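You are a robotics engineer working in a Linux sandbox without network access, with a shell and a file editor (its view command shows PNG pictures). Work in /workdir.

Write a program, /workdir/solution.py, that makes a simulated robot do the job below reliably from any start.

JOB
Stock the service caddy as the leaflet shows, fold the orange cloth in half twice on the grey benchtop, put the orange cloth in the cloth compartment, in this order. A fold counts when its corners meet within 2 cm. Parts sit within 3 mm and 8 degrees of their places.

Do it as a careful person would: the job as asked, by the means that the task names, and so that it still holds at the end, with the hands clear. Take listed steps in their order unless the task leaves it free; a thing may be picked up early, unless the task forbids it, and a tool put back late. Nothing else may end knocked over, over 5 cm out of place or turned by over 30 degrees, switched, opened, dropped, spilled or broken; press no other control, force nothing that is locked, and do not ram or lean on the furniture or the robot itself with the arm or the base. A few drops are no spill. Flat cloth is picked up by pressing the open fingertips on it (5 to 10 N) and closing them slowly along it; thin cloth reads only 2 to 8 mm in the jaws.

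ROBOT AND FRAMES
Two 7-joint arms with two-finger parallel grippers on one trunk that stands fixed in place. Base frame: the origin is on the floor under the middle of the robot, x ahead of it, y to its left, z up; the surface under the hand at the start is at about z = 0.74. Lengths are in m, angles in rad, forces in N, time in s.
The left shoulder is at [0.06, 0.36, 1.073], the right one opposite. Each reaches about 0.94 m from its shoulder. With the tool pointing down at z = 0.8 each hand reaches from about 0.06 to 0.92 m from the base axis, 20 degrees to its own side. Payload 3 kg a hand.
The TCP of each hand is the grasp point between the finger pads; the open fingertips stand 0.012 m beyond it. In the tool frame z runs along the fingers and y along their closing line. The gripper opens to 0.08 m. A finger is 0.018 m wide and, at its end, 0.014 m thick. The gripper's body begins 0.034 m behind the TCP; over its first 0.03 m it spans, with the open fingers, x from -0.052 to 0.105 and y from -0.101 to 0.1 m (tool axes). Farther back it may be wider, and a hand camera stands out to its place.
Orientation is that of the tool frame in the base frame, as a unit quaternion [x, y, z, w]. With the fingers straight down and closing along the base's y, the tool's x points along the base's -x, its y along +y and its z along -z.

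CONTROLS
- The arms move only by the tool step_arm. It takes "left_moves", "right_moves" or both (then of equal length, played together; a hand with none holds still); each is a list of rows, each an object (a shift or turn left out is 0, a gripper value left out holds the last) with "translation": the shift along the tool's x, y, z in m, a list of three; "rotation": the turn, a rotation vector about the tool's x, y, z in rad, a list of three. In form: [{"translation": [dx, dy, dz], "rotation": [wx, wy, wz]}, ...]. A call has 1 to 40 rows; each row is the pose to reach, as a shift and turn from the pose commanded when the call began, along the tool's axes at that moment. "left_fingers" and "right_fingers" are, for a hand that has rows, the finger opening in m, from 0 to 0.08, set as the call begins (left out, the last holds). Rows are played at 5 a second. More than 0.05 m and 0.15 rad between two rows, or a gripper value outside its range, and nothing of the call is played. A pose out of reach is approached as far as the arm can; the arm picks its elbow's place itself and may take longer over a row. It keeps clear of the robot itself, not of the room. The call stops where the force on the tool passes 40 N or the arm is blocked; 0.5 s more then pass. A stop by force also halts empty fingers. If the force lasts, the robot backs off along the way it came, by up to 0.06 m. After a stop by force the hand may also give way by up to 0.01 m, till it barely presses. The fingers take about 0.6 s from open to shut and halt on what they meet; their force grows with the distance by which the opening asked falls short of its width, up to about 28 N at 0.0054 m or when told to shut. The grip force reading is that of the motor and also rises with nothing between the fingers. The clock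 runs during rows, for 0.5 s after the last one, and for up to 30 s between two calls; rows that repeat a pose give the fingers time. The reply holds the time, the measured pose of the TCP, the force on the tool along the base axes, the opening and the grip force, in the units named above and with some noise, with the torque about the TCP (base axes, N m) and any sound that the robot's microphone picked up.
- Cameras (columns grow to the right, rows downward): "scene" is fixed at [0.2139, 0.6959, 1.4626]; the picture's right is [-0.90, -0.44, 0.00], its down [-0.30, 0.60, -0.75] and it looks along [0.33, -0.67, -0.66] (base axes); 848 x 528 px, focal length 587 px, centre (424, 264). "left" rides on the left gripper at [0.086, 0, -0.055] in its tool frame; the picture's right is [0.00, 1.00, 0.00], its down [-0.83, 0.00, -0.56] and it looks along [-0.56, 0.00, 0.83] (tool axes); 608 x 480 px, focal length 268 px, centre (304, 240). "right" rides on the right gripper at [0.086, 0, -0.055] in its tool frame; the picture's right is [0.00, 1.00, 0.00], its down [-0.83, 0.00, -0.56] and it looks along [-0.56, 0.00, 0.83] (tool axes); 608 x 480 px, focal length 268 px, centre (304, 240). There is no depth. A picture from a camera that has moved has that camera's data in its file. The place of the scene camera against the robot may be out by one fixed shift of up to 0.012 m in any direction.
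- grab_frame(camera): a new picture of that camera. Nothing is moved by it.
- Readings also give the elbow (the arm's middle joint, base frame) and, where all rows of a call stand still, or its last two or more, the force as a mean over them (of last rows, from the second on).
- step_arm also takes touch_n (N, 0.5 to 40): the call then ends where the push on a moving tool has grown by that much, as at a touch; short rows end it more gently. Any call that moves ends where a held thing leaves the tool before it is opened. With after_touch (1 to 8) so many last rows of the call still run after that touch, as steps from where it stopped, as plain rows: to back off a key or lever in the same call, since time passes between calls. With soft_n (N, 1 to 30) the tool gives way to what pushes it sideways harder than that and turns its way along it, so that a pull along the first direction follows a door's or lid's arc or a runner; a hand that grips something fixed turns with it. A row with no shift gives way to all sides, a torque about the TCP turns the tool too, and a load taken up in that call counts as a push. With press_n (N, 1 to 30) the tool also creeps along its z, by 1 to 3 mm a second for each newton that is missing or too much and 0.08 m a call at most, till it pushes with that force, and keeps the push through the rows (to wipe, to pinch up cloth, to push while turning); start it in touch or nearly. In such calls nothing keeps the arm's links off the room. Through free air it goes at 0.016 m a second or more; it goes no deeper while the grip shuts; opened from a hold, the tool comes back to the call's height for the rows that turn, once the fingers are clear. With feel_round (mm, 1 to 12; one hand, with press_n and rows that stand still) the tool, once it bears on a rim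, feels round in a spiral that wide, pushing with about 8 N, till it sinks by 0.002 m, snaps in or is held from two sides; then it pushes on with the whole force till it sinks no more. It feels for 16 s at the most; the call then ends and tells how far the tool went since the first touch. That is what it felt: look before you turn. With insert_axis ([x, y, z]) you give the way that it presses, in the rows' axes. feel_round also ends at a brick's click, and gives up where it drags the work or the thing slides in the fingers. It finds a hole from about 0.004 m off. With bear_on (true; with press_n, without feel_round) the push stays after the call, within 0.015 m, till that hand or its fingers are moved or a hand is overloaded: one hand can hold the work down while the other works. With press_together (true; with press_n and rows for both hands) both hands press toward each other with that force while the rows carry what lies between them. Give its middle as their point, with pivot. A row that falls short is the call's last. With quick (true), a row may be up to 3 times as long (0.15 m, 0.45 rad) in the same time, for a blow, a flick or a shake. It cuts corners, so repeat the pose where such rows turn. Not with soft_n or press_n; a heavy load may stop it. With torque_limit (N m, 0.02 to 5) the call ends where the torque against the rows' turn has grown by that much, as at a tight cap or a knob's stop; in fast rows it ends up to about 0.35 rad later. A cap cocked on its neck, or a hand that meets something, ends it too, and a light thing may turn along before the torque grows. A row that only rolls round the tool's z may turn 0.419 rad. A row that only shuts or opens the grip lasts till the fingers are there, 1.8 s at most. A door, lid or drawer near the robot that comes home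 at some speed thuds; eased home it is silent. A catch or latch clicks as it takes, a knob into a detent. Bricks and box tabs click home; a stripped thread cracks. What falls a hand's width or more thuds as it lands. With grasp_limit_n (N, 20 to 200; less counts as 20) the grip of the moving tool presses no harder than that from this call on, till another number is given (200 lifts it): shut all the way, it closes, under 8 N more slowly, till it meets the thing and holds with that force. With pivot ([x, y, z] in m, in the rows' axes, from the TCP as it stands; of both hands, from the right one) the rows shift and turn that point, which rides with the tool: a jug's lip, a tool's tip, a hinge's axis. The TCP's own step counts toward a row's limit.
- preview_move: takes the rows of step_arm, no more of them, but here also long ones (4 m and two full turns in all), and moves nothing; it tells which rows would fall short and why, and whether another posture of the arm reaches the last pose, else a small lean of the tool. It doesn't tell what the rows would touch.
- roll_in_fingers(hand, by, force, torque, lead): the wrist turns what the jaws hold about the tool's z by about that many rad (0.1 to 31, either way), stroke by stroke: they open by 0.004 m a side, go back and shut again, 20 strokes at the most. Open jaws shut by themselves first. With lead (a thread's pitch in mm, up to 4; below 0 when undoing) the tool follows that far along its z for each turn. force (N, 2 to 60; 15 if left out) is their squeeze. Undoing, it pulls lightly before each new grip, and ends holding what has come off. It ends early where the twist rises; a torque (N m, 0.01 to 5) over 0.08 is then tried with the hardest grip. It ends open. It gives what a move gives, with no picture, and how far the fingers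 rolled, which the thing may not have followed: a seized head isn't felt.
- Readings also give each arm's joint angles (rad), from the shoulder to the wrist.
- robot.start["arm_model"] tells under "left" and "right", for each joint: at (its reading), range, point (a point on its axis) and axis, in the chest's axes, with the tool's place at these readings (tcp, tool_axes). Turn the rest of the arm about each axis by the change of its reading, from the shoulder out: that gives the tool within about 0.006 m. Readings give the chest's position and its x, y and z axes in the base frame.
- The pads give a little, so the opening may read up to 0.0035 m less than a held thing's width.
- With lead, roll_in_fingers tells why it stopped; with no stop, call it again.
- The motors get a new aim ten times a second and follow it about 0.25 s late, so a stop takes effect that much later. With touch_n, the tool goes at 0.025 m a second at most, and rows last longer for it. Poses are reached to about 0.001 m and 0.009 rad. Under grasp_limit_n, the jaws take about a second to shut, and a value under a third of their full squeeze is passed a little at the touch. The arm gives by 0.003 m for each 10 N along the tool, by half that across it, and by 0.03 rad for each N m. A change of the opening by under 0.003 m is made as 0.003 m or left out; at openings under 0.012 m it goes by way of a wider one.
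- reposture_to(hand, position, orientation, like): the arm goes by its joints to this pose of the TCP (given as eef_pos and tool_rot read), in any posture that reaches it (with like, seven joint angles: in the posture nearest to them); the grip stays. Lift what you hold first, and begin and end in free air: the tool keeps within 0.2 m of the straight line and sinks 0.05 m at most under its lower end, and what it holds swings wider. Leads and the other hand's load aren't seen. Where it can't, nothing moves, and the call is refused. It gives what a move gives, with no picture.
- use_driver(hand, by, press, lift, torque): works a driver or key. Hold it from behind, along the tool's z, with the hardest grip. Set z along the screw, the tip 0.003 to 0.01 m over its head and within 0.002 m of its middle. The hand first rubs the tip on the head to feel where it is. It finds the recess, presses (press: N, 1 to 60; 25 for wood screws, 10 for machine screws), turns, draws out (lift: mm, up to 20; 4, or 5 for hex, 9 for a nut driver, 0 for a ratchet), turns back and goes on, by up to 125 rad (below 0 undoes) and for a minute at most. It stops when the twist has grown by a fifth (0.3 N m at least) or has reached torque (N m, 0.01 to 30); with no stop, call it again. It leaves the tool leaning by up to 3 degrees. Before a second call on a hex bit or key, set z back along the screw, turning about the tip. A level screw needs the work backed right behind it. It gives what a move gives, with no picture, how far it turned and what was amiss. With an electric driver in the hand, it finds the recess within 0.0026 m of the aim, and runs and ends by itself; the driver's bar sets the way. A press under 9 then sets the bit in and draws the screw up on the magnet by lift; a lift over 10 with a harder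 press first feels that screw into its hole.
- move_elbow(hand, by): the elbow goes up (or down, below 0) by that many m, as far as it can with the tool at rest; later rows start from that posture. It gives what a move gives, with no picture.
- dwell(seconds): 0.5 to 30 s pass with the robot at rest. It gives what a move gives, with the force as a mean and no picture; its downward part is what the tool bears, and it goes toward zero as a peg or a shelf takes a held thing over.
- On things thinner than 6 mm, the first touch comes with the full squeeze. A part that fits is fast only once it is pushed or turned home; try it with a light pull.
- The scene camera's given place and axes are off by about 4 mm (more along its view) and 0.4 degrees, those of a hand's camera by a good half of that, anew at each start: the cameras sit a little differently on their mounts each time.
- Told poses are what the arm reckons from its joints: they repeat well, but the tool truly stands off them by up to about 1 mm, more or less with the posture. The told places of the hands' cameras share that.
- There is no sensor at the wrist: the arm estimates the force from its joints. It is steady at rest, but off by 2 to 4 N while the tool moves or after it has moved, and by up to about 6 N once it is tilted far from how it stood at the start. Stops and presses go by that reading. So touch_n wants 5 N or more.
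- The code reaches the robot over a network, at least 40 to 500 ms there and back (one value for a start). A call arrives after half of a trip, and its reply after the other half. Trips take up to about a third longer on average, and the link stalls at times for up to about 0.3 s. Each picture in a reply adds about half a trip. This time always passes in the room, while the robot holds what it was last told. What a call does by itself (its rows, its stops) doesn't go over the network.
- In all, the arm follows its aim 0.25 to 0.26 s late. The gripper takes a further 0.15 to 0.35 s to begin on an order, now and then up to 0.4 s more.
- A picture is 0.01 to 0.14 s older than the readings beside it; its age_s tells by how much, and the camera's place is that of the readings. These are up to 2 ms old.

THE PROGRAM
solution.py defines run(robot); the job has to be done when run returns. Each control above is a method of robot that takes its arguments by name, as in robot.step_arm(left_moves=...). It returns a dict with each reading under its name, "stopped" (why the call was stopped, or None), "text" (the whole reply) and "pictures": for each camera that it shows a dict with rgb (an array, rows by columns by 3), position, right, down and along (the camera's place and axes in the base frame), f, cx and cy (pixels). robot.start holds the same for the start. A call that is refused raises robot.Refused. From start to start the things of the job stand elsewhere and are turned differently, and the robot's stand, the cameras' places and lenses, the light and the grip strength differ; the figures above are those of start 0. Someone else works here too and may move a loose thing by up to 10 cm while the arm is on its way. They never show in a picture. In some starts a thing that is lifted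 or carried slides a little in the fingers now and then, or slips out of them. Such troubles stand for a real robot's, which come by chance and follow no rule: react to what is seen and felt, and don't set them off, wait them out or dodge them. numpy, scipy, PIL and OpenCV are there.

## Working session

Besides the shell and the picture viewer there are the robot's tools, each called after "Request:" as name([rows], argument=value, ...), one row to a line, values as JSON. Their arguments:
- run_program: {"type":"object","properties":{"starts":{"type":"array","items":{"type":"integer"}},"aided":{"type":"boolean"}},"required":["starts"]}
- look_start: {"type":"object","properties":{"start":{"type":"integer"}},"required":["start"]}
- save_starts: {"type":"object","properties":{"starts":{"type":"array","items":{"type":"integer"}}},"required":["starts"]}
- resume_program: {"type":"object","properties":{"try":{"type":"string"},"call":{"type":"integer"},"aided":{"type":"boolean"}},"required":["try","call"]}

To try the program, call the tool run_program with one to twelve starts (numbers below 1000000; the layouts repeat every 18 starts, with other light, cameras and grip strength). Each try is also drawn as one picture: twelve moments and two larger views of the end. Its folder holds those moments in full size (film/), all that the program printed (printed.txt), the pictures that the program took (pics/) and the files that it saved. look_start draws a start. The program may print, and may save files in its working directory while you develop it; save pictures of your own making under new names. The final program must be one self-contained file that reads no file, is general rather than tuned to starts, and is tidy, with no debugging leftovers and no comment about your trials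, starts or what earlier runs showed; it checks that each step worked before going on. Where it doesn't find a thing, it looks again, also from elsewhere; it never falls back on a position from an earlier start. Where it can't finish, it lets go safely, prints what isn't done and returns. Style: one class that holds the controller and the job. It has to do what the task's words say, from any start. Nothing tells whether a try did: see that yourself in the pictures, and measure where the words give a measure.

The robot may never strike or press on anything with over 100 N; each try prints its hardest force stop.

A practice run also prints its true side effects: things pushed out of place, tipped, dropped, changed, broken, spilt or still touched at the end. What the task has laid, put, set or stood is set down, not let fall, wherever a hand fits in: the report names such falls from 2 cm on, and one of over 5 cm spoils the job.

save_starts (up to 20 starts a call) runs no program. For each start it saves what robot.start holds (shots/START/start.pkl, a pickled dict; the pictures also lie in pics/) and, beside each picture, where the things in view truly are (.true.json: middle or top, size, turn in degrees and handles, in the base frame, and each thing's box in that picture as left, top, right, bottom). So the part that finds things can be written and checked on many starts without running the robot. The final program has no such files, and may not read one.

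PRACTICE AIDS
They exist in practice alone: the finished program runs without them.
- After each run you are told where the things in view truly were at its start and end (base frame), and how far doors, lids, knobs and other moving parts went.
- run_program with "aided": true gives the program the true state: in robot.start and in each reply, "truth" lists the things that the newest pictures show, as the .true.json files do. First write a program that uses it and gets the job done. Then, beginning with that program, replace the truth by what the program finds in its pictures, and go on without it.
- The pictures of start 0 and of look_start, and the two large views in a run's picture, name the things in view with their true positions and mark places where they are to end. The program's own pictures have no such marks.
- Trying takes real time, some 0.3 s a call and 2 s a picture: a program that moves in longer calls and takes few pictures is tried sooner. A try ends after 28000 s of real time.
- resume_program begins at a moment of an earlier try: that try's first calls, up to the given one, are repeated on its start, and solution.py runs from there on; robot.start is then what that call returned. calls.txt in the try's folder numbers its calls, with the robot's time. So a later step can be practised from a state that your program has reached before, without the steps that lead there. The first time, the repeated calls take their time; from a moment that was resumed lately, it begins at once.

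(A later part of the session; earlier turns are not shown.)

```bash
cd /workdir
cat src/e_parts.py
```

```text
    # ------------------------------------------------------------ finding the parts

    def in_sight(self, view, point):
        return leaflet_distance(self.leaflet, np.linspace(point, view.camera[:3, 3], 30)).min() > 0.004

    def colour_fit(self, thing, views, matrix, shifts=np.zeros((1, 3))):
        """The part's score over the views that have it in sight, for each shift of its place."""
        middle = carry(matrix, telling(thing, matrix).points.mean(0))
        scores = [part_scores(thing, view, matrix, shifts) for view in views if self.in_sight(view, middle)]
        scores = np.reshape(scores, (-1, len(shifts)))
        return np.nansum(scores, 0) / (np.isfinite(scores).sum(0) + 0.1)

    def doubt(self, thing, spots):
        """What counts against finding the part at each spot: far from where it was, or seen empty."""
        def distance(point):
            return np.linalg.norm((spots - point)[..., :2], axis=-1)

        far = 0.5 * np.clip(distance(self.last_seen[thing.name]) - 0.1, 0, 0.5) if thing.name in self.last_seen else 0
        return far + sum(0.15 * (distance(point) < 0.035) for name, point in self.refuted if name == thing.name)

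    def guesses(self, thing, views, spots, ways):
        """The few places among these spots and postures at which the part's colours fit best."""
        key = telling(thing, ways[0])
        coloured = [cv2.dilate(np.nan_to_num(likeness(view, key.colour)), np.ones((5, 5))) for view in views]
        found = []
        for posture in ways:
            middle = carry(posture, UP * (0.2 * key.bottom + 0.8 * key.top))
            hits = [np.nan_to_num(sample(image, pixels(view, spots + middle))) for view, image in zip(views, coloured)]
            left = spots[np.max(hits, axis=0) > 0.5]
            while len(left):
                close = np.abs(left - left[0]).max(1) < 0.05
                group, left = left[close], left[~close]
                scores = self.colour_fit(thing, views, place(group.mean(0)) @ posture, group - group.mean(0))
                scores -= self.doubt(thing, group)
                found += [(scores[i], place(group[i]) @ posture) for i in np.argsort(-scores)[:40] if scores[i] > 0.1]
        return distinct(found, 5, 0.006)

    def locate(self, thing, views, spots, expected=None):
        """The place that suits the part's colours and edges best; None if none does.

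        With an expected place the views are close ones. After a mishap the part may have fallen.
        """
        best, best_place, close = 1.0, None, expected is not None
        for fallen in (False, True)[:1 + self.mishap]:
            spread = (0.002, 0.002, 0.002 * fallen, 0, 0, 0 if thing.round and not fallen else 0.25)
            guesses = self.guesses(thing, views, spots, postures(thing, fallen, math.pi / (12 if close else 8)))
            if close and lies(expected) == fallen:
                guesses.append(expected if fallen else place(np.r_[expected[:2, 3], spots[0, 2]], heading(expected[:2, 0])))
            for guess in guesses:
                matrix, share = refine(views, guess, lambda v, m: part_outline(thing, v, m), spread,
                                       (6, 4, 2.5, 1.5) if close else (2, 1.5))
                colours = self.colour_fit(thing, views, matrix)[0]
                merit = colours + share - 0.08 * fallen - (0 if close else self.doubt(thing, matrix[:3, 3]))
                if colours > (0.1 if close and share > 0.85 else 0.25) and merit > best:
                    best, best_place = merit, matrix
                if best > 1.7:
                    return best_place
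        return best_place

    def bench_spots(self, pitch):
        half = np.r_[BENCH_SIZE, 0] / 2 + [0.004, 0.004, 0]
        spots = carry(self.bench, block(-half, half, pitch))
        return spots[np.minimum(caddy_distance(self.caddy, spots), leaflet_distance(self.leaflet, spots)) > 0.005]

    def on_support(self, spots):
        """The spots at the level of what bears a part there: the bench, the compartment's floor or the rims."""
        local = carry(np.linalg.inv(self.caddy), spots)
        inside = (np.abs(local[:, :2]) < np.array(CADDY_SIZE[:2]) / 2).all(1)
        level = np.where(local[:, 0] < COMPARTMENT_MIDDLE[0] + COMPARTMENT_SIZE / 2, CADDY_FLOOR, SOCKET_RIM)
        return np.c_[spots[:, :2], self.table + inside * level]

    def edge_distance(self, points):
        """How far inside the free edges of the benchtop the points are."""
        local = carry(np.linalg.inv(self.bench), points)
        return np.minimum(local[..., 0] + BENCH_SIZE[0] / 2, BENCH_SIZE[1] / 2 - local[..., 1])

    def cloth_distance(self, points):
        return np.linalg.norm(points[:, None, :2] - self.heap[None, :, :2], axis=2).min(1, initial=1)

    def cloth_spots(self, views, z):
        """The spots over the bench at which every view that has them shows the cloth."""
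        spots = self.bench_spots(0.006) + UP * z
        shown = np.stack([sample(likeness(view, "orange"), pixels(view, spots)) for view in views], 1)
        spots = spots[np.nan_to_num(mean_seen(shown, 0)) > 0.75]
        for matrix in self.places.values():
            spots = spots[np.linalg.norm((spots - matrix[:3, 3])[:, :2], axis=1) > 0.02]
        return spots

    def view_from(self, hand, poses):
        """A picture from the first of these poses that the hand can take up; None if there is none."""
        pose = next((p for p in poses if self.clearance(hand, [p], 0.08) > 0.015), None)
        if pose is None:
            return None
        self.park(OTHER[hand])
        return self.look(hand) if self.travel(hand, pose, 0.08) else None

    def scan(self, thorough=False):
        """Look over the bench for the parts that are not stocked yet, and for the cloth."""
        stands = [("left", -0.2, 0.0), ("left", -0.15, 0.27), ("left", 0.02, 0.36)]
        if thorough:
            stands += [("left", 0.15, 0.36), ("right", -0.03, 0.05), ("right", -0.12, -0.2), ("right", 0.1, -0.28)]
        views = []
        for hand, *spot in stands:
            poses = [viewing(carry(self.bench, np.r_[spot, 0]), 0.36, 0, pitch) for pitch in (-0.2, 0, 0.2)]
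            views += filter(None, [self.view_from(hand, poses)])
        spots = self.bench_spots(0.003)
        if thorough:
            rims = carry(self.caddy, block((0.04, -0.095, 0), (0.155, 0.095, 0), 0.003))
            spots, self.mishap = self.on_support(np.vstack([spots, rims])), True
        for thing in PARTS:
            if thing.name not in self.stocked:
                self.note(thing, self.locate(thing, views, spots))
        self.heap = self.cloth_spots(views, 0.015)

    def note(self, thing, matrix):
        self.places.pop(thing.name, None)
        if matrix is not None:
            self.places[thing.name] = matrix
            self.last_seen.setdefault(thing.name, matrix[:3, 3])

    def measure(self, thing, view):
        """Bring the part's place up to date from a close view. False if it is not near there."""
        expected = self.places[thing.name]
        middle, = self.on_support(carry(expected, UP[None] * thing.height / 2))
        for span in (0.014, 0.11):
            matrix = self.locate(thing, [view], middle + block((-span, -span, 0), (span, span, 0), 0.002), expected)
            if matrix is not None:
                break
        else:
            self.refuted.append((thing.name, middle))
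        if matrix is not None and matrix[:3, 2] @ expected[:3, 2] < -0.7 and not thing.bottle:
            matrix = end_for_end(thing, matrix)
        self.note(thing, matrix)
        return matrix is not None

    def inspect(self, thing):
        """Look at a fallen part from its sides till it is clear which end is its top."""
        lead = 0.0
        for turn, hand in itertools.product((1.57, -1.57, 0.8, -0.8, 2.4, -2.4), ("right", "left")):
            matrix = self.places[thing.name]
            poses = [viewing(carry(matrix, UP * thing.height / 2), distance, heading(matrix[:2, 2]) + turn, pitch)
                     for distance in (0.17, 0.22) for pitch in (0.1, -0.2)]
            view = self.view_from(hand, [tool_pose(hand, tool_place(pose)) for pose in poses])
            if view is None:
                continue
            if not self.measure(thing, view) or not lies(self.places[thing.name]) or thing.bottle:
                return
            matrix = self.places[thing.name]
            lead += top_sign(thing, view, matrix) - top_sign(thing, view, end_for_end(thing, matrix))
            if lead < 0:
                self.places[thing.name], lead = end_for_end(thing, matrix), -lead
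            if lead > 0.6:
                return

    # ------------------------------------------------------------ moving the parts

    def hover(self, thing, grasp):
        return backed(grasp, thing.height - thing.hold + FINGERTIP + 0.015 + 0.02 * (grasp[2] < self.table + 0.03))

    def hold_point(self, thing, matrix):
        point = carry(matrix, UP * thing.hold)
        return np.r_[point[:2], max(point[2], carry(matrix, thing.points)[:, 2].min() + 0.017, self.table + 0.017)]

    def grasps(self, thing, hand, matrix, onward, skews=((0, 0),)):
        """Ways to take a part. An onward one suits its socket, or stands it up. A skew is a yaw and a roll."""
        point = self.hold_point(thing, matrix)
        natural = 0.6 * heading(point - SHOULDER[hand])
        pitches = (0,) if onward else (0, 0.2, 0.4, 0.6, -0.2, -0.4, -0.7, -1.0)
        if lies(matrix):
            yaws, pitches = heading(-matrix[:2, 2]) + np.arange(2 - onward) * math.pi, (RIGHTING,) if onward else pitches
        elif thing.round:
            yaws = natural + np.arange(24) * math.pi / 12
        else:
            yaws = heading(matrix[:2, 1]) + np.arange(0, 4, 1 + onward) * math.pi / 2
        found = []
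        for yaw, pitch, skew in itertools.product(yaws, pitches, skews):
            width = np.ptp(carry(matrix, thing.body.points) @ tool_place(pose_at(point, yaw))[:3, 1])
            pose = tool_pose(hand, tool_place(pose_at(point, yaw + skew[0], pitch, skew[1])))
            slant = np.abs(skew).sum()
            for margin in (0.008, 0.004):
                opening = width + 2 * margin + 0.025 * slant
                gap = self.clearance(hand, [pose, self.hover(thing, pose)], opening, thing)
                tips = carry(tool_place(pose), np.vstack(fingers(opening, PAD)))
                cost = (0.25 * abs(pose[3] - natural) + 60 * max(0, 0.012 - self.cloth_distance(tips).min())
                        + 100 * (0.008 - margin) + 3 * slant + 1.5 * (not onward))
                if not (onward and lies(matrix)):
                    cost += 2 * abs(pitch) + 150 * max(0, 0.014 - gap)
                if gap > (0.004 if onward else 0.001):
                    found.append(Bag(hand=hand, pose=pose, opening=opening, width=width, cost=cost, slant=slant,
                                     inserts=onward and not lies(matrix)))
                if gap > 0.012 or gap < -0.004:
                    break
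        return found

    def onward_grasps(self, thing, matrix):
        return [grasp for hand in (HANDS if lies(matrix) else ["right"]) for grasp in self.grasps(thing, hand, matrix, True)]

    def choose_grasp(self, thing):
        matrix = self.places[thing.name]
        options = self.onward_grasps(thing, matrix)
        if all(grasp.cost > 1.5 for grasp in options):
            options += [grasp for hand in HANDS for grasp in self.grasps(thing, hand, matrix, False)]
        if not options:
            skews = lattice(*[np.linspace(-0.3, 0.3, 5)] * 2)
            options = [grasp for hand in HANDS for grasp in self.grasps(thing, hand, matrix, False, skews)]
        return min(options, key=lambda grasp: grasp.cost, default=None)

    def approach(self, thing):
        """Hover over a part till a close look bears out its place. Returns the grasp, or None."""
        for _ in range(4):
            grasp, expected = self.choose_grasp(thing), self.places[thing.name]
            if grasp is None:
                return None
            self.park(OTHER[grasp.hand])
            if not (self.travel(grasp.hand, self.hover(thing, grasp.pose), grasp.opening)
                    and self.measure(thing, self.look(grasp.hand))):
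                return None
            matrix = self.places[thing.name]
            if lies(matrix) and not lies(expected):
                return None
            axis = 2 if lies(matrix) else 0
            turn = wrap(heading(matrix[:2, axis]) - heading(expected[:2, axis]), 0, math.pi)
            turn *= lies(matrix) or not thing.round
            pose = pose_at(self.hold_point(thing, matrix), grasp.pose[3] + turn, *grasp.pose[4:])
            width = np.ptp(carry(matrix, thing.body.points) @ tool_place(pose)[:3, 1])
            if (np.linalg.norm((pose - grasp.pose)[:3]) < 0.008 and abs(turn) < 0.25
                    and abs(width - grasp.width) < 0.002 + 0.06 * grasp.slant
                    and self.clearance(grasp.hand, [pose], grasp.opening, thing) > 0.001):
                grasp.pose = pose
                return grasp
        return None

    def pick(self, thing):
        """Take a part from the bench. Returns the grasp, or None if the part is not in the hand."""
        grasp = self.approach(thing)
        if grasp is None:
            return None
        hand, hover = grasp.hand, self.hover(thing, grasp.pose)
        self.move({hand: [hover, backed(hover, -0.01)]}, step=0.01)
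        self.move({hand: [grasp.pose]}, step=0.005, touch_n=10)
        if self.near(hand, grasp.pose):
            self.grip({hand: 0})
            if abs(self.opening(hand) + 0.001 - grasp.width) < 0.003 + 0.03 * grasp.slant:
                in_hand = squared(thing, np.linalg.inv(self.tool(hand)) @ self.places.pop(thing.name))
                self.held[hand] = Bag(thing=thing, matrix=in_hand, width=self.opening(hand), opening=grasp.opening)
                self.draw_in(hand)
                return grasp
            self.grip({hand: grasp.opening})
        self.move({hand: [hover]}, step=0.02)
        return None

    def draw_in(self, hand):
        """Bring a part that was taken near an edge of the bench inward, so that it is not carried over the floor."""
        held, start = self.held[hand], shifted(self.pose(hand), UP * 0.015)
        shifts = block((-0.02, -0.12, 0), (0.12, 0.02, 0), 0.02)
        gain = np.minimum(self.edge_distance(start[:3] + shifts), 0.13) - self.edge_distance(start[:3])
        merit = gain - 0.3 * np.linalg.norm(shifts, axis=1)
        for shift in shifts[[i for i in np.argsort(-merit) if merit[i] > 0.01]]:
            poses = np.linspace(start, shifted(start, shift), 9)
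            if (self.clearance(hand, poses[2:], held.width, held.thing) > 0.008
                    and self.cloth_distance(poses[1:]).min() > min(0.03, self.cloth_distance(poses[:1])[0] - 0.002)):
                self.move({hand: [start, poses[-1]]}, step=0.02)
                return

    def still_held(self, hand):
        """Whether the hand still has its part, if only by the cap."""
        held = self.held[hand]
        if held is not None and self.opening(hand) < 0.004:
            self.last_seen[held.thing.name] = self.pose(hand)[:3]
            self.held[hand], self.mishap = None, True
        elif held is not None and self.opening(hand) < held.width - 0.005:
            slide = held.thing.body.top + FINGERTIP - np.linalg.inv(held.matrix)[2, 3]
            held.matrix, held.width = held.matrix @ place(-UP * slide), self.opening(hand)
        return self.held[hand] is not None

    def measure_held(self, hand, view, askew=False):
        """Bring up to date how far the held part has slid down the fingers, or also askew."""
        held, tool = self.held[hand], self.tool(hand)
        thing, matrix = held.thing, tool @ held.matrix
        down = -UP @ tool[:3, :3]
        slides = np.arange(-0.004, 0.024, 0.0015)[:, None] * down
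        if askew:
            slides = (slides + np.arange(-0.009, 0.01, 0.0015)[:, None, None] * np.cross(down, [0, 1, 0])).reshape(-1, 3)
        best, start = -np.inf, matrix
        for lean in np.arange(-3 * askew, 3 * askew + 1) / 10:
            leaning = tool @ place((0, 0, 0), (0, lean, 0)) @ held.matrix
            scores = np.nan_to_num(part_scores(thing, view, leaning, slides @ tool[:3, :3].T))
            scores -= 4 * np.linalg.norm(slides, axis=1) + 0.3 * abs(lean)
            if scores.max() > best:
                best, start = scores.max(), place(tool[:3, :3] @ slides[scores.argmax()]) @ leaning
        spread = (0.002, 0.0005, 0.003, 0, 0.05, 0.01) if askew else (0, 0.0005, 0.003, 0, 0, 0.01)
        fits = [refine([view], guess, lambda v, m: part_outline(thing, v, m), spread, (6, 4, 2.5, 1.5), axes=tool)
                for guess in (matrix, start)]
        matrix, share = max(fits, key=lambda fit: fit[1])
        if share < 0.45 and not askew:
            return self.measure_held(hand, view, True)
        if share > 0.45:
            held.matrix = np.linalg.inv(tool) @ matrix
        return share

    def setting(self, hand, point, yaw, upright=True):
        """The tool pose with this yaw that has the held part standing, or lying, on the point."""
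        held = self.held[hand]
        pitch = -math.atan2(held.matrix[0, 2], -held.matrix[2, 2])
        pose = pose_at((0, 0, 0), yaw, pitch if upright else pitch - math.copysign(math.pi / 2, pitch))
        matrix = tool_place(pose) @ held.matrix
        return shifted(pose, point - np.r_[matrix[:2, 3], carry(matrix, held.thing.points)[:, 2].min()])

    def let_go(self, hand, opening):
        """Open the fingers round a part that rests, and draw them off it."""
        held, pose = self.held[hand], self.pose(hand)
        self.places[held.thing.name] = self.tool(hand) @ held.matrix
        self.last_seen[held.thing.name] = pose[:3]
        self.grip({hand: opening})
        self.held[hand] = None
        self.move({hand: [self.hover(held.thing, pose)]}, step=0.015)

    def free_spot(self, hand):
        """A spot, a yaw and whether upright: how to put the held part down so that it can be taken onward."""
        held = self.held[hand]
        spots = self.bench_spots(0.02)
        gaps = np.min([self.room(spots + UP * 0.03), leaflet_distance(self.leaflet, spots) - 0.03,
                       self.cloth_distance(spots), 0.7 * self.edge_distance(spots),
                       carry(np.linalg.inv(self.caddy), spots)[:, 1] - CADDY_SIZE[1] / 2], axis=0)
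        stretch = np.max([np.linalg.norm((spots - SHOULDER[h])[:, :2], axis=1) for h in (hand, "right")], axis=0)
        merit = np.minimum(gaps, 0.075) - 0.05 * stretch - np.maximum(0, stretch - 0.72)
        spots = spots[[i for i in np.argsort(-merit) if gaps[i] > 0.03]]
        fallback = None
        for upright in (True, False):
            if not -1.25 < self.setting(hand, spots[0], 0, upright)[4] < 0.85:
                continue
            for spot, turn in itertools.product(spots[:150], sorted(np.arange(-10, 11) * 0.3, key=abs)):
                pose = self.setting(hand, spot, 0.6 * heading(spot - SHOULDER[hand]) + turn, upright)
                poses = [pose, shifted(pose, UP * 0.1), self.hover(held.thing, pose)]
                if self.clearance(hand, poses, held.opening, held.thing) > (0.01 if upright else 0.003):
                    fallback = fallback or (spot, pose[3], upright)
                    if self.onward_grasps(held.thing, tool_place(pose) @ held.matrix):
                        return spot, pose[3], upright
        return fallback

    def set_aside(self, hand):
        """Put the held part down on a free spot of the bench."""
        where = self.free_spot(hand)
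        if where is None or not self.travel(hand, shifted(self.setting(hand, *where), UP * 0.03)) and self.still_held(hand):
            raise RuntimeError(f"no place can be reached for the {self.held[hand].thing.name}")
        if self.still_held(hand):
            self.measure_held(hand, self.look(hand))
            pose = self.setting(hand, *where)
            self.move({hand: [shifted(pose, UP * 0.008)]}, step=0.015)
            self.move({hand: [shifted(pose, UP * -0.001)]}, step=0.003, touch_n=6)
        if self.still_held(hand):
            self.let_go(hand, self.held[hand].opening)

    def socket(self, thing, caddy):
        return caddy @ place(np.r_[thing.socket, CADDY_FLOOR])

    def socket_yaw(self, thing):
        """The yaw of the right hand that has the most room at the part's socket."""
        held, goal = self.held["right"], self.socket(thing, self.caddy)
        if thing.round:
            yaws = np.arange(-3, 9) * math.pi / 8
        else:
            skew = heading((tool_place(pose_at((0, 0, 0))) @ held.matrix)[:2, 0])
            yaws = wrap(heading(goal[:2, 0]) - skew, math.pi / 2, math.pi) + np.array([0, -math.pi])

        def merit(yaw):
            pose = self.setting("right", goal[:3, 3], yaw)
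            gap = self.clearance("right", [pose, shifted(pose, UP * 0.025)], held.width + 0.009)
            return min(gap, 0.009) - 0.001 * abs(yaw - math.pi / 2)

        return max(yaws, key=merit)

    def find_sockets(self, view, hidden=()):
        """The caddy's place as this view shows it. A caddy that has been moved is noted anew."""
        bodies = [carry(self.places[p.name], p.points) for p in PARTS if p.name in self.stocked]
        seen, share = refine([without(view, bodies + list(hidden))], self.caddy, socket_outline,
                             (0.001, 0.001, 0.0003, 0, 0, 0.002), (5, 3, 1.5), True)
        if share < 0.55:
            found, found_share = self.find_caddy(without(view, hidden), self.caddy, 0.11, 0.3)
            seen = place(np.r_[found[:2, 3], self.table], heading(found[:2, 0])) if found_share > 0.55 else self.caddy
        if np.abs(seen - self.caddy).max() > 0.004:
            self.caddy = seen
            self.places.update({p.name: self.socket(p, seen) for p in PARTS if p.name in self.stocked})
        return seen

    def insert(self, thing):
        """Put the part that the right hand holds into its socket. True if it was let go there."""
        hand, depth = "right", SOCKET_RIM - CADDY_FLOOR
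        tries = 0
        for _ in range(6):
            yaw = self.socket_yaw(thing)
            above = shifted(self.setting(hand, self.socket(thing, self.caddy)[:3, 3], yaw), UP * (depth + 0.03))
            if self.near(hand, above, 0.03):
                self.move({hand: [above]}, step=0.015)
            else:
                self.travel(hand, above)
            if not self.still_held(hand) or tries == 2:
                break
            view = self.look(hand)
            self.measure_held(hand, view, askew=tries > 0)
            caddy = self.find_sockets(view, [carry(self.tool(hand) @ self.held[hand].matrix, thing.points)])
            home = self.setting(hand, self.socket(thing, caddy)[:3, 3], self.socket_yaw(thing))
            if not self.near(hand, shifted(home, UP * (depth + 0.03)), 0.03):
                continue
            tries += 1
            self.move({hand: [shifted(home, UP * (depth + 0.005))] * 2}, step=0.015)
            self.move({hand: [shifted(home, UP * -0.001)]}, step=0.004, touch_n=9)
            if not self.still_held(hand):
                break
            if self.pose(hand)[2] < home[2] + 0.008:
                self.let_go(hand, self.held[hand].width + 0.009)
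                return True
            self.move({hand: [shifted(self.pose(hand), UP * 0.015)]}, step=0.01)
        if self.still_held(hand):
            self.set_aside(hand)
        return False

    def seated(self, thing, view):
        """Whether the view shows the part home in its socket; it then counts as stocked."""
        def outline(v, matrix):
            points, directions = part_outline(thing, v, matrix)
            return points[points[:, 2] > SOCKET_RIM], directions[points[:, 2] > SOCKET_RIM]

        goal = self.socket(thing, self.find_sockets(view, [carry(self.socket(thing, self.caddy), thing.points)]))
        (matrix, share), (_, on_rim) = [refine([view], place(UP * z) @ goal, outline, (0.001, 0.001, 0.001, 0, 0, 0), (4, 2, 1.5))
                                        for z in (0, SOCKET_RIM - CADDY_FLOOR)]
        coloured = thing.key.colour == "black" or part_scores(thing, view, matrix, np.zeros((1, 3)))[0] > 0.15
        if coloured and share > max(0.45, on_rim) and np.linalg.norm(matrix[:3, 3] - goal[:3, 3]) < 0.004:
            self.places[thing.name] = self.socket(thing, self.caddy)
            self.stocked.add(thing.name)
        return thing.name in self.stocked

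    def search(self, thing, setbacks):
        """Look for a part, the harder the more often it has been missed: in its socket and under the cloth too."""
        if thing.name in self.last_seen and setbacks == 1 and self.check_socket(thing):
            return
        if setbacks >= 2 and setbacks % 2 == 0:
            any(self.shift_cloth() for _ in range(3))
        self.scan(thorough=setbacks % 2 == 1)

    def check_socket(self, thing):
        """Whether a look from above shows the part in its socket."""
        goal = self.socket(thing, self.caddy)
        view = self.view_from("right", [viewing(goal[:3, 3] + UP * 0.03, distance, 1.2, 0.1) for distance in (0.17, 0.2, 0.25)])
        return view is not None and self.seated(thing, view)

    def stock(self, thing):
        setbacks = 0
        for _ in range(14):
            if thing.name not in self.places:
                self.search(thing, setbacks)
                setbacks += 1
            if thing.name in self.places and lies(self.places[thing.name]):
                self.inspect(thing)
            if thing.name in self.places and thing.name not in self.stocked:
                grasp = self.pick(thing)
                if grasp is None:
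                    self.note(thing, None)
                    self.mishap = True
                elif not grasp.inserts:
                    self.set_aside(grasp.hand)
                elif self.insert(thing):
                    self.seated(thing, self.look("right"))
            if thing.name in self.stocked:
                return
            if setbacks > 7:
                break
        raise RuntimeError(f"the {thing.name} could not be stocked")
```

```bash
cd /workdir; grep -v '  \. ' runs/030_start12/log.txt | cut -c1-230 | sed -n 7,60p;  grep 'STOP\|reach' runs/030_start12/log.txt | cut -c1-220 | head
```

```text
  19   27.6 find_caddy [[ 0.4532 -0.5024  0.74  ] yaw 0.0 tilt 0.0] 0.0240 0 -> ([[ 0.4547 -0.5036  0.7438] yaw 0.0 tilt 0.0], 1.0000)  
  19   27.6 calibrate right (view, view, view, view) True -> 0.9981 [-0.7407 -0.7077  3.0895] [-0.253   2.069  -0.1606] caddy [[ 0.4546 -0.5033  0.7405] yaw 0.1 tilt 0.0] 
  24   40.1 find_caddy [[ 0.4546 -0.5033  0.7405] yaw 0.1 tilt 0.0] 0.0240 0 -> ([[ 0.4547 -0.5054  0.7417] yaw 0.4 tilt 0.0], 0.9963)  
  24   40.1 find_caddy [[ 0.4546 -0.5033  0.7405] yaw 0.1 tilt 0.0] 0.0240 0 -> ([[ 0.4546 -0.5053  0.742 ] yaw 0.4 tilt 0.0], 0.9882)  
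  24   40.1 calibrate left (view, view) False -> 1.0000 [ 0.875  -1.1582 -1.207 ] [ 1.7883 -1.2338  2.6878] caddy [[ 0.4546 -0.5033  0.7405] yaw 0.1 tilt 0.0] 
  24   40.1 survey -> None  cpu 4.5
  24   40.1 >> scan
  30   48.9 scan -> None {'white': '1', 'black': '2', 'green': '2', 'brown': '1', 'yellow': '3', 'purple': '1', 'blue': '0', 'red': '2'} cpu 2.3
  30   48.9 >> stock white
  30   48.9 >> pick white
  30   48.9 choose_grasp white -> {hand=right pose=[0.3792, 0.0592, 0.7905, 0.552, -0.0, 0.0] opening=0.0440 width=0.0280 cost=0.0000 slant=0 inserts=True}  
  33   59.9 measure white -> True [[0.3793 0.0591 0.7405] yaw 0.0 tilt 0.0] ERR [-0.7  0.1  0.5]  
  36   65.8 draw_in right -> None  
  36   65.8 pick white -> {hand=right pose=[0.3793, 0.0591, 0.7905, 0.552, -0.0, 0.0] opening=0.0440 width=0.0280 cost=0.0000 slant=0 inserts=True}  
  36   65.8 >> insert white
  36   65.8 socket_yaw white -> 1.5708  
  37   70.4 insert white -> False  
  37   70.4 >> scan
  44   83.9 scan -> None {'white': 'L3', 'black': '0', 'green': '2', 'brown': '1', 'yellow': '3', 'purple': '1', 'blue': '0', 'red': '1'} cpu 11.7
  44   83.9 search white 0 -> None  cpu 11.7
  47  103.2 measure white -> True [[ 0.6132 -0.387   0.7535] yaw 84.8 tilt 90.0] axis [0.09 1.   0.  ] ERR [ 0.5 -0.1 -0.5] ttilt 90 
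  47  103.2 inspect white -> None [[ 0.6132 -0.387   0.7535] yaw 84.8 tilt 90.0] axis [0.09 1.   0.  ] ERR [ 0.5 -0.1 -0.5] ttilt 90 
  47  103.2 >> pick white
  47  103.2 choose_grasp white -> None  cpu 1.4
  47  103.2 pick white -> None  cpu 1.4
  49  108.9 find_sockets (arr(192, 3)) -> [[ 0.4546 -0.5031  0.7405] yaw 0.0 tilt 0.0]  
  49  108.9 seated white -> False TRUE off [ 33.5  81.9 -26.5] yaw -5.0 tilt 90 
  49  108.9 check_socket white -> False  
  49  108.9 >> scan
  65  137.6 scan -> None {'white': 'L10', 'black': '0', 'green': '1', 'brown': '1', 'yellow': '2', 'purple': '1', 'blue': '0', 'red': '1'} cpu 43.6
  65  137.6 search white 1 -> None  cpu 43.7
  68  174.4 measure white -> True [[ 0.6126 -0.3869  0.7549] yaw 84.6 tilt 90.0] axis [0.09 1.   0.  ] ERR [ 0.  -0.   0.9] ttilt 90 
  68  174.4 inspect white -> None [[ 0.6126 -0.3869  0.7549] yaw 84.6 tilt 90.0] axis [0.09 1.   0.  ] ERR [ 0.  -0.   0.9] ttilt 90 
  68  174.4 >> pick white
  68  174.4 choose_grasp white -> None  cpu 1.4
  68  174.4 pick white -> None  cpu 1.4
  72  182.9 see_cloth -> arr(294, 2)  
  72  182.9 TRUE [[0.568, -0.165, 0.742], [0.515, -0.214, 0.741], [0.387, -0.186, 0.741], [0.484, -0.073, 0.741]] 0.24 0.803
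  72  182.9 PLAN {holds=(([0.4104, -0.2184], 0.9579)) merit=0.6138 hands=(right)}
  77  199.7 pinch {right:[0.4104, -0.2184, 0.7525, 1.3506, -0.0, 0.0]} -> True OC [[0.568, -0.166, 0.742], [0.513, -0.217, 0.741], [0.397, -0.199, 0.746], [0.488, -0.073, 0.743]] 
  78  206.0 hang (right) [0.4704, -0.1601] [0.4704, -0.1601] 0.3950 0.6000 -> True OC [[0.472, -0.146, 0.788], [0.439, -0.132, 0.898], [0.471, -0.14, 1.136], [0.514, -0.211, 0.943]] 
  79  213.1 trail (right) [0.0326, 0.1555] ((0, 0.4500), (1, 0.4500), (1, 0.2500), (1, 0.0500)) -> True OC [[0.537, 0.051, 0.741], [0.443, -0.028, 0.741], [0.503, 0.017, 0.794], [0.549, -0.007, 0.754]] 
  81  216.8 release (right) -> None OC [[0.537, 0.051, 0.741], [0.443, -0.027, 0.741], [0.505, 0.034, 0.795], [0.549, -0.007, 0.754]] 
  81  216.8 shift_cloth -> True  
  81  216.8 >> scan
  88  232.0 scan -> None {'white': 'L3', 'green': '1', 'brown': '1', 'yellow': '3', 'purple': '1', 'blue': '0', 'red': '1'} cpu 12.6
  88  232.0 search white 2 -> None  cpu 13.1
  91  251.4 measure white -> True [[ 0.6129 -0.3871  0.7539] yaw 85.0 tilt 90.0] axis [0.09 1.   0.  ] ERR [-0.  -0.2 -0.1] ttilt 90 
  91  251.4 inspect white -> None [[ 0.6129 -0.3871  0.7539] yaw 85.0 tilt 90.0] axis [0.09 1.   0.  ] ERR [-0.  -0.2 -0.1] ttilt 90 
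  91  251.4 >> pick white
  91  251.4 choose_grasp white -> None  cpu 1.3
  91  251.4 pick white -> None  cpu 1.3
  91  251.4 >> scan
 107  281.5 scan -> None {'white': 'L10', 'green': '1', 'brown': '1', 'yellow': '2', 'purple': '1', 'blue': '0', 'red': '1'} cpu 42.0
  37   70.4   . 19r r[0.5821, -0.4324, 0.8418] w0.0 F[-0.8, -0.3, 0.4]  STOP the held thing left the tool; the commanded  
```

```bash
cd /workdir; ls; ls src dev; wc -l src/*.py dev/*.py
```

```text
dev
pics
runs
shots
solution.py
src
start0
dev:
__pycache__
base.py
build.sh
c1.py
cl.py
cs.py
dm.py
draw.py
ev.py
full.py
g1.py
g2.py
g3.py
geo.pkl
harness.py
held.py
hg.py
hs.py
job.py
last.sh
mont.py
oc.sh
pick.py
seat.py
show.py
stops.py
sum.py
t1.py
t2.py
t3.py
t4.py
t5.py
t6.py
t7.py
x1.py
x2.py
x3.py
x4.py

src:
a_head.py
b_geom.py
c_see.py
d_ctrl.py
e_parts.py
f_cloth.py
z_run.py
    90 src/a_head.py
   238 src/b_geom.py
   383 src/c_see.py
   265 src/d_ctrl.py
   469 src/e_parts.py
   307 src/f_cloth.py
    12 src/z_run.py
    46 dev/base.py
    42 dev/c1.py
    40 dev/cl.py
    22 dev/cs.py
    14 dev/dm.py
    16 dev/draw.py
    35 dev/ev.py
    45 dev/full.py
    18 dev/g1.py
    64 dev/g2.py
    16 dev/g3.py
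    87 dev/harness.py
    16 dev/held.py
    16 dev/hg.py
     8 dev/hs.py
  1764 dev/job.py
    13 dev/mont.py
    15 dev/pick.py
    18 dev/seat.py
    15 dev/show.py
    13 dev/stops.py
    30 dev/sum.py
    12 dev/t1.py
    36 dev/t2.py
    34 dev/t3.py
    14 dev/t4.py
     8 dev/t5.py
    31 dev/t6.py
    23 dev/t7.py
    31 dev/x1.py
    32 dev/x2.py
    69 dev/x3.py
   140 dev/x4.py
  4547 total
```

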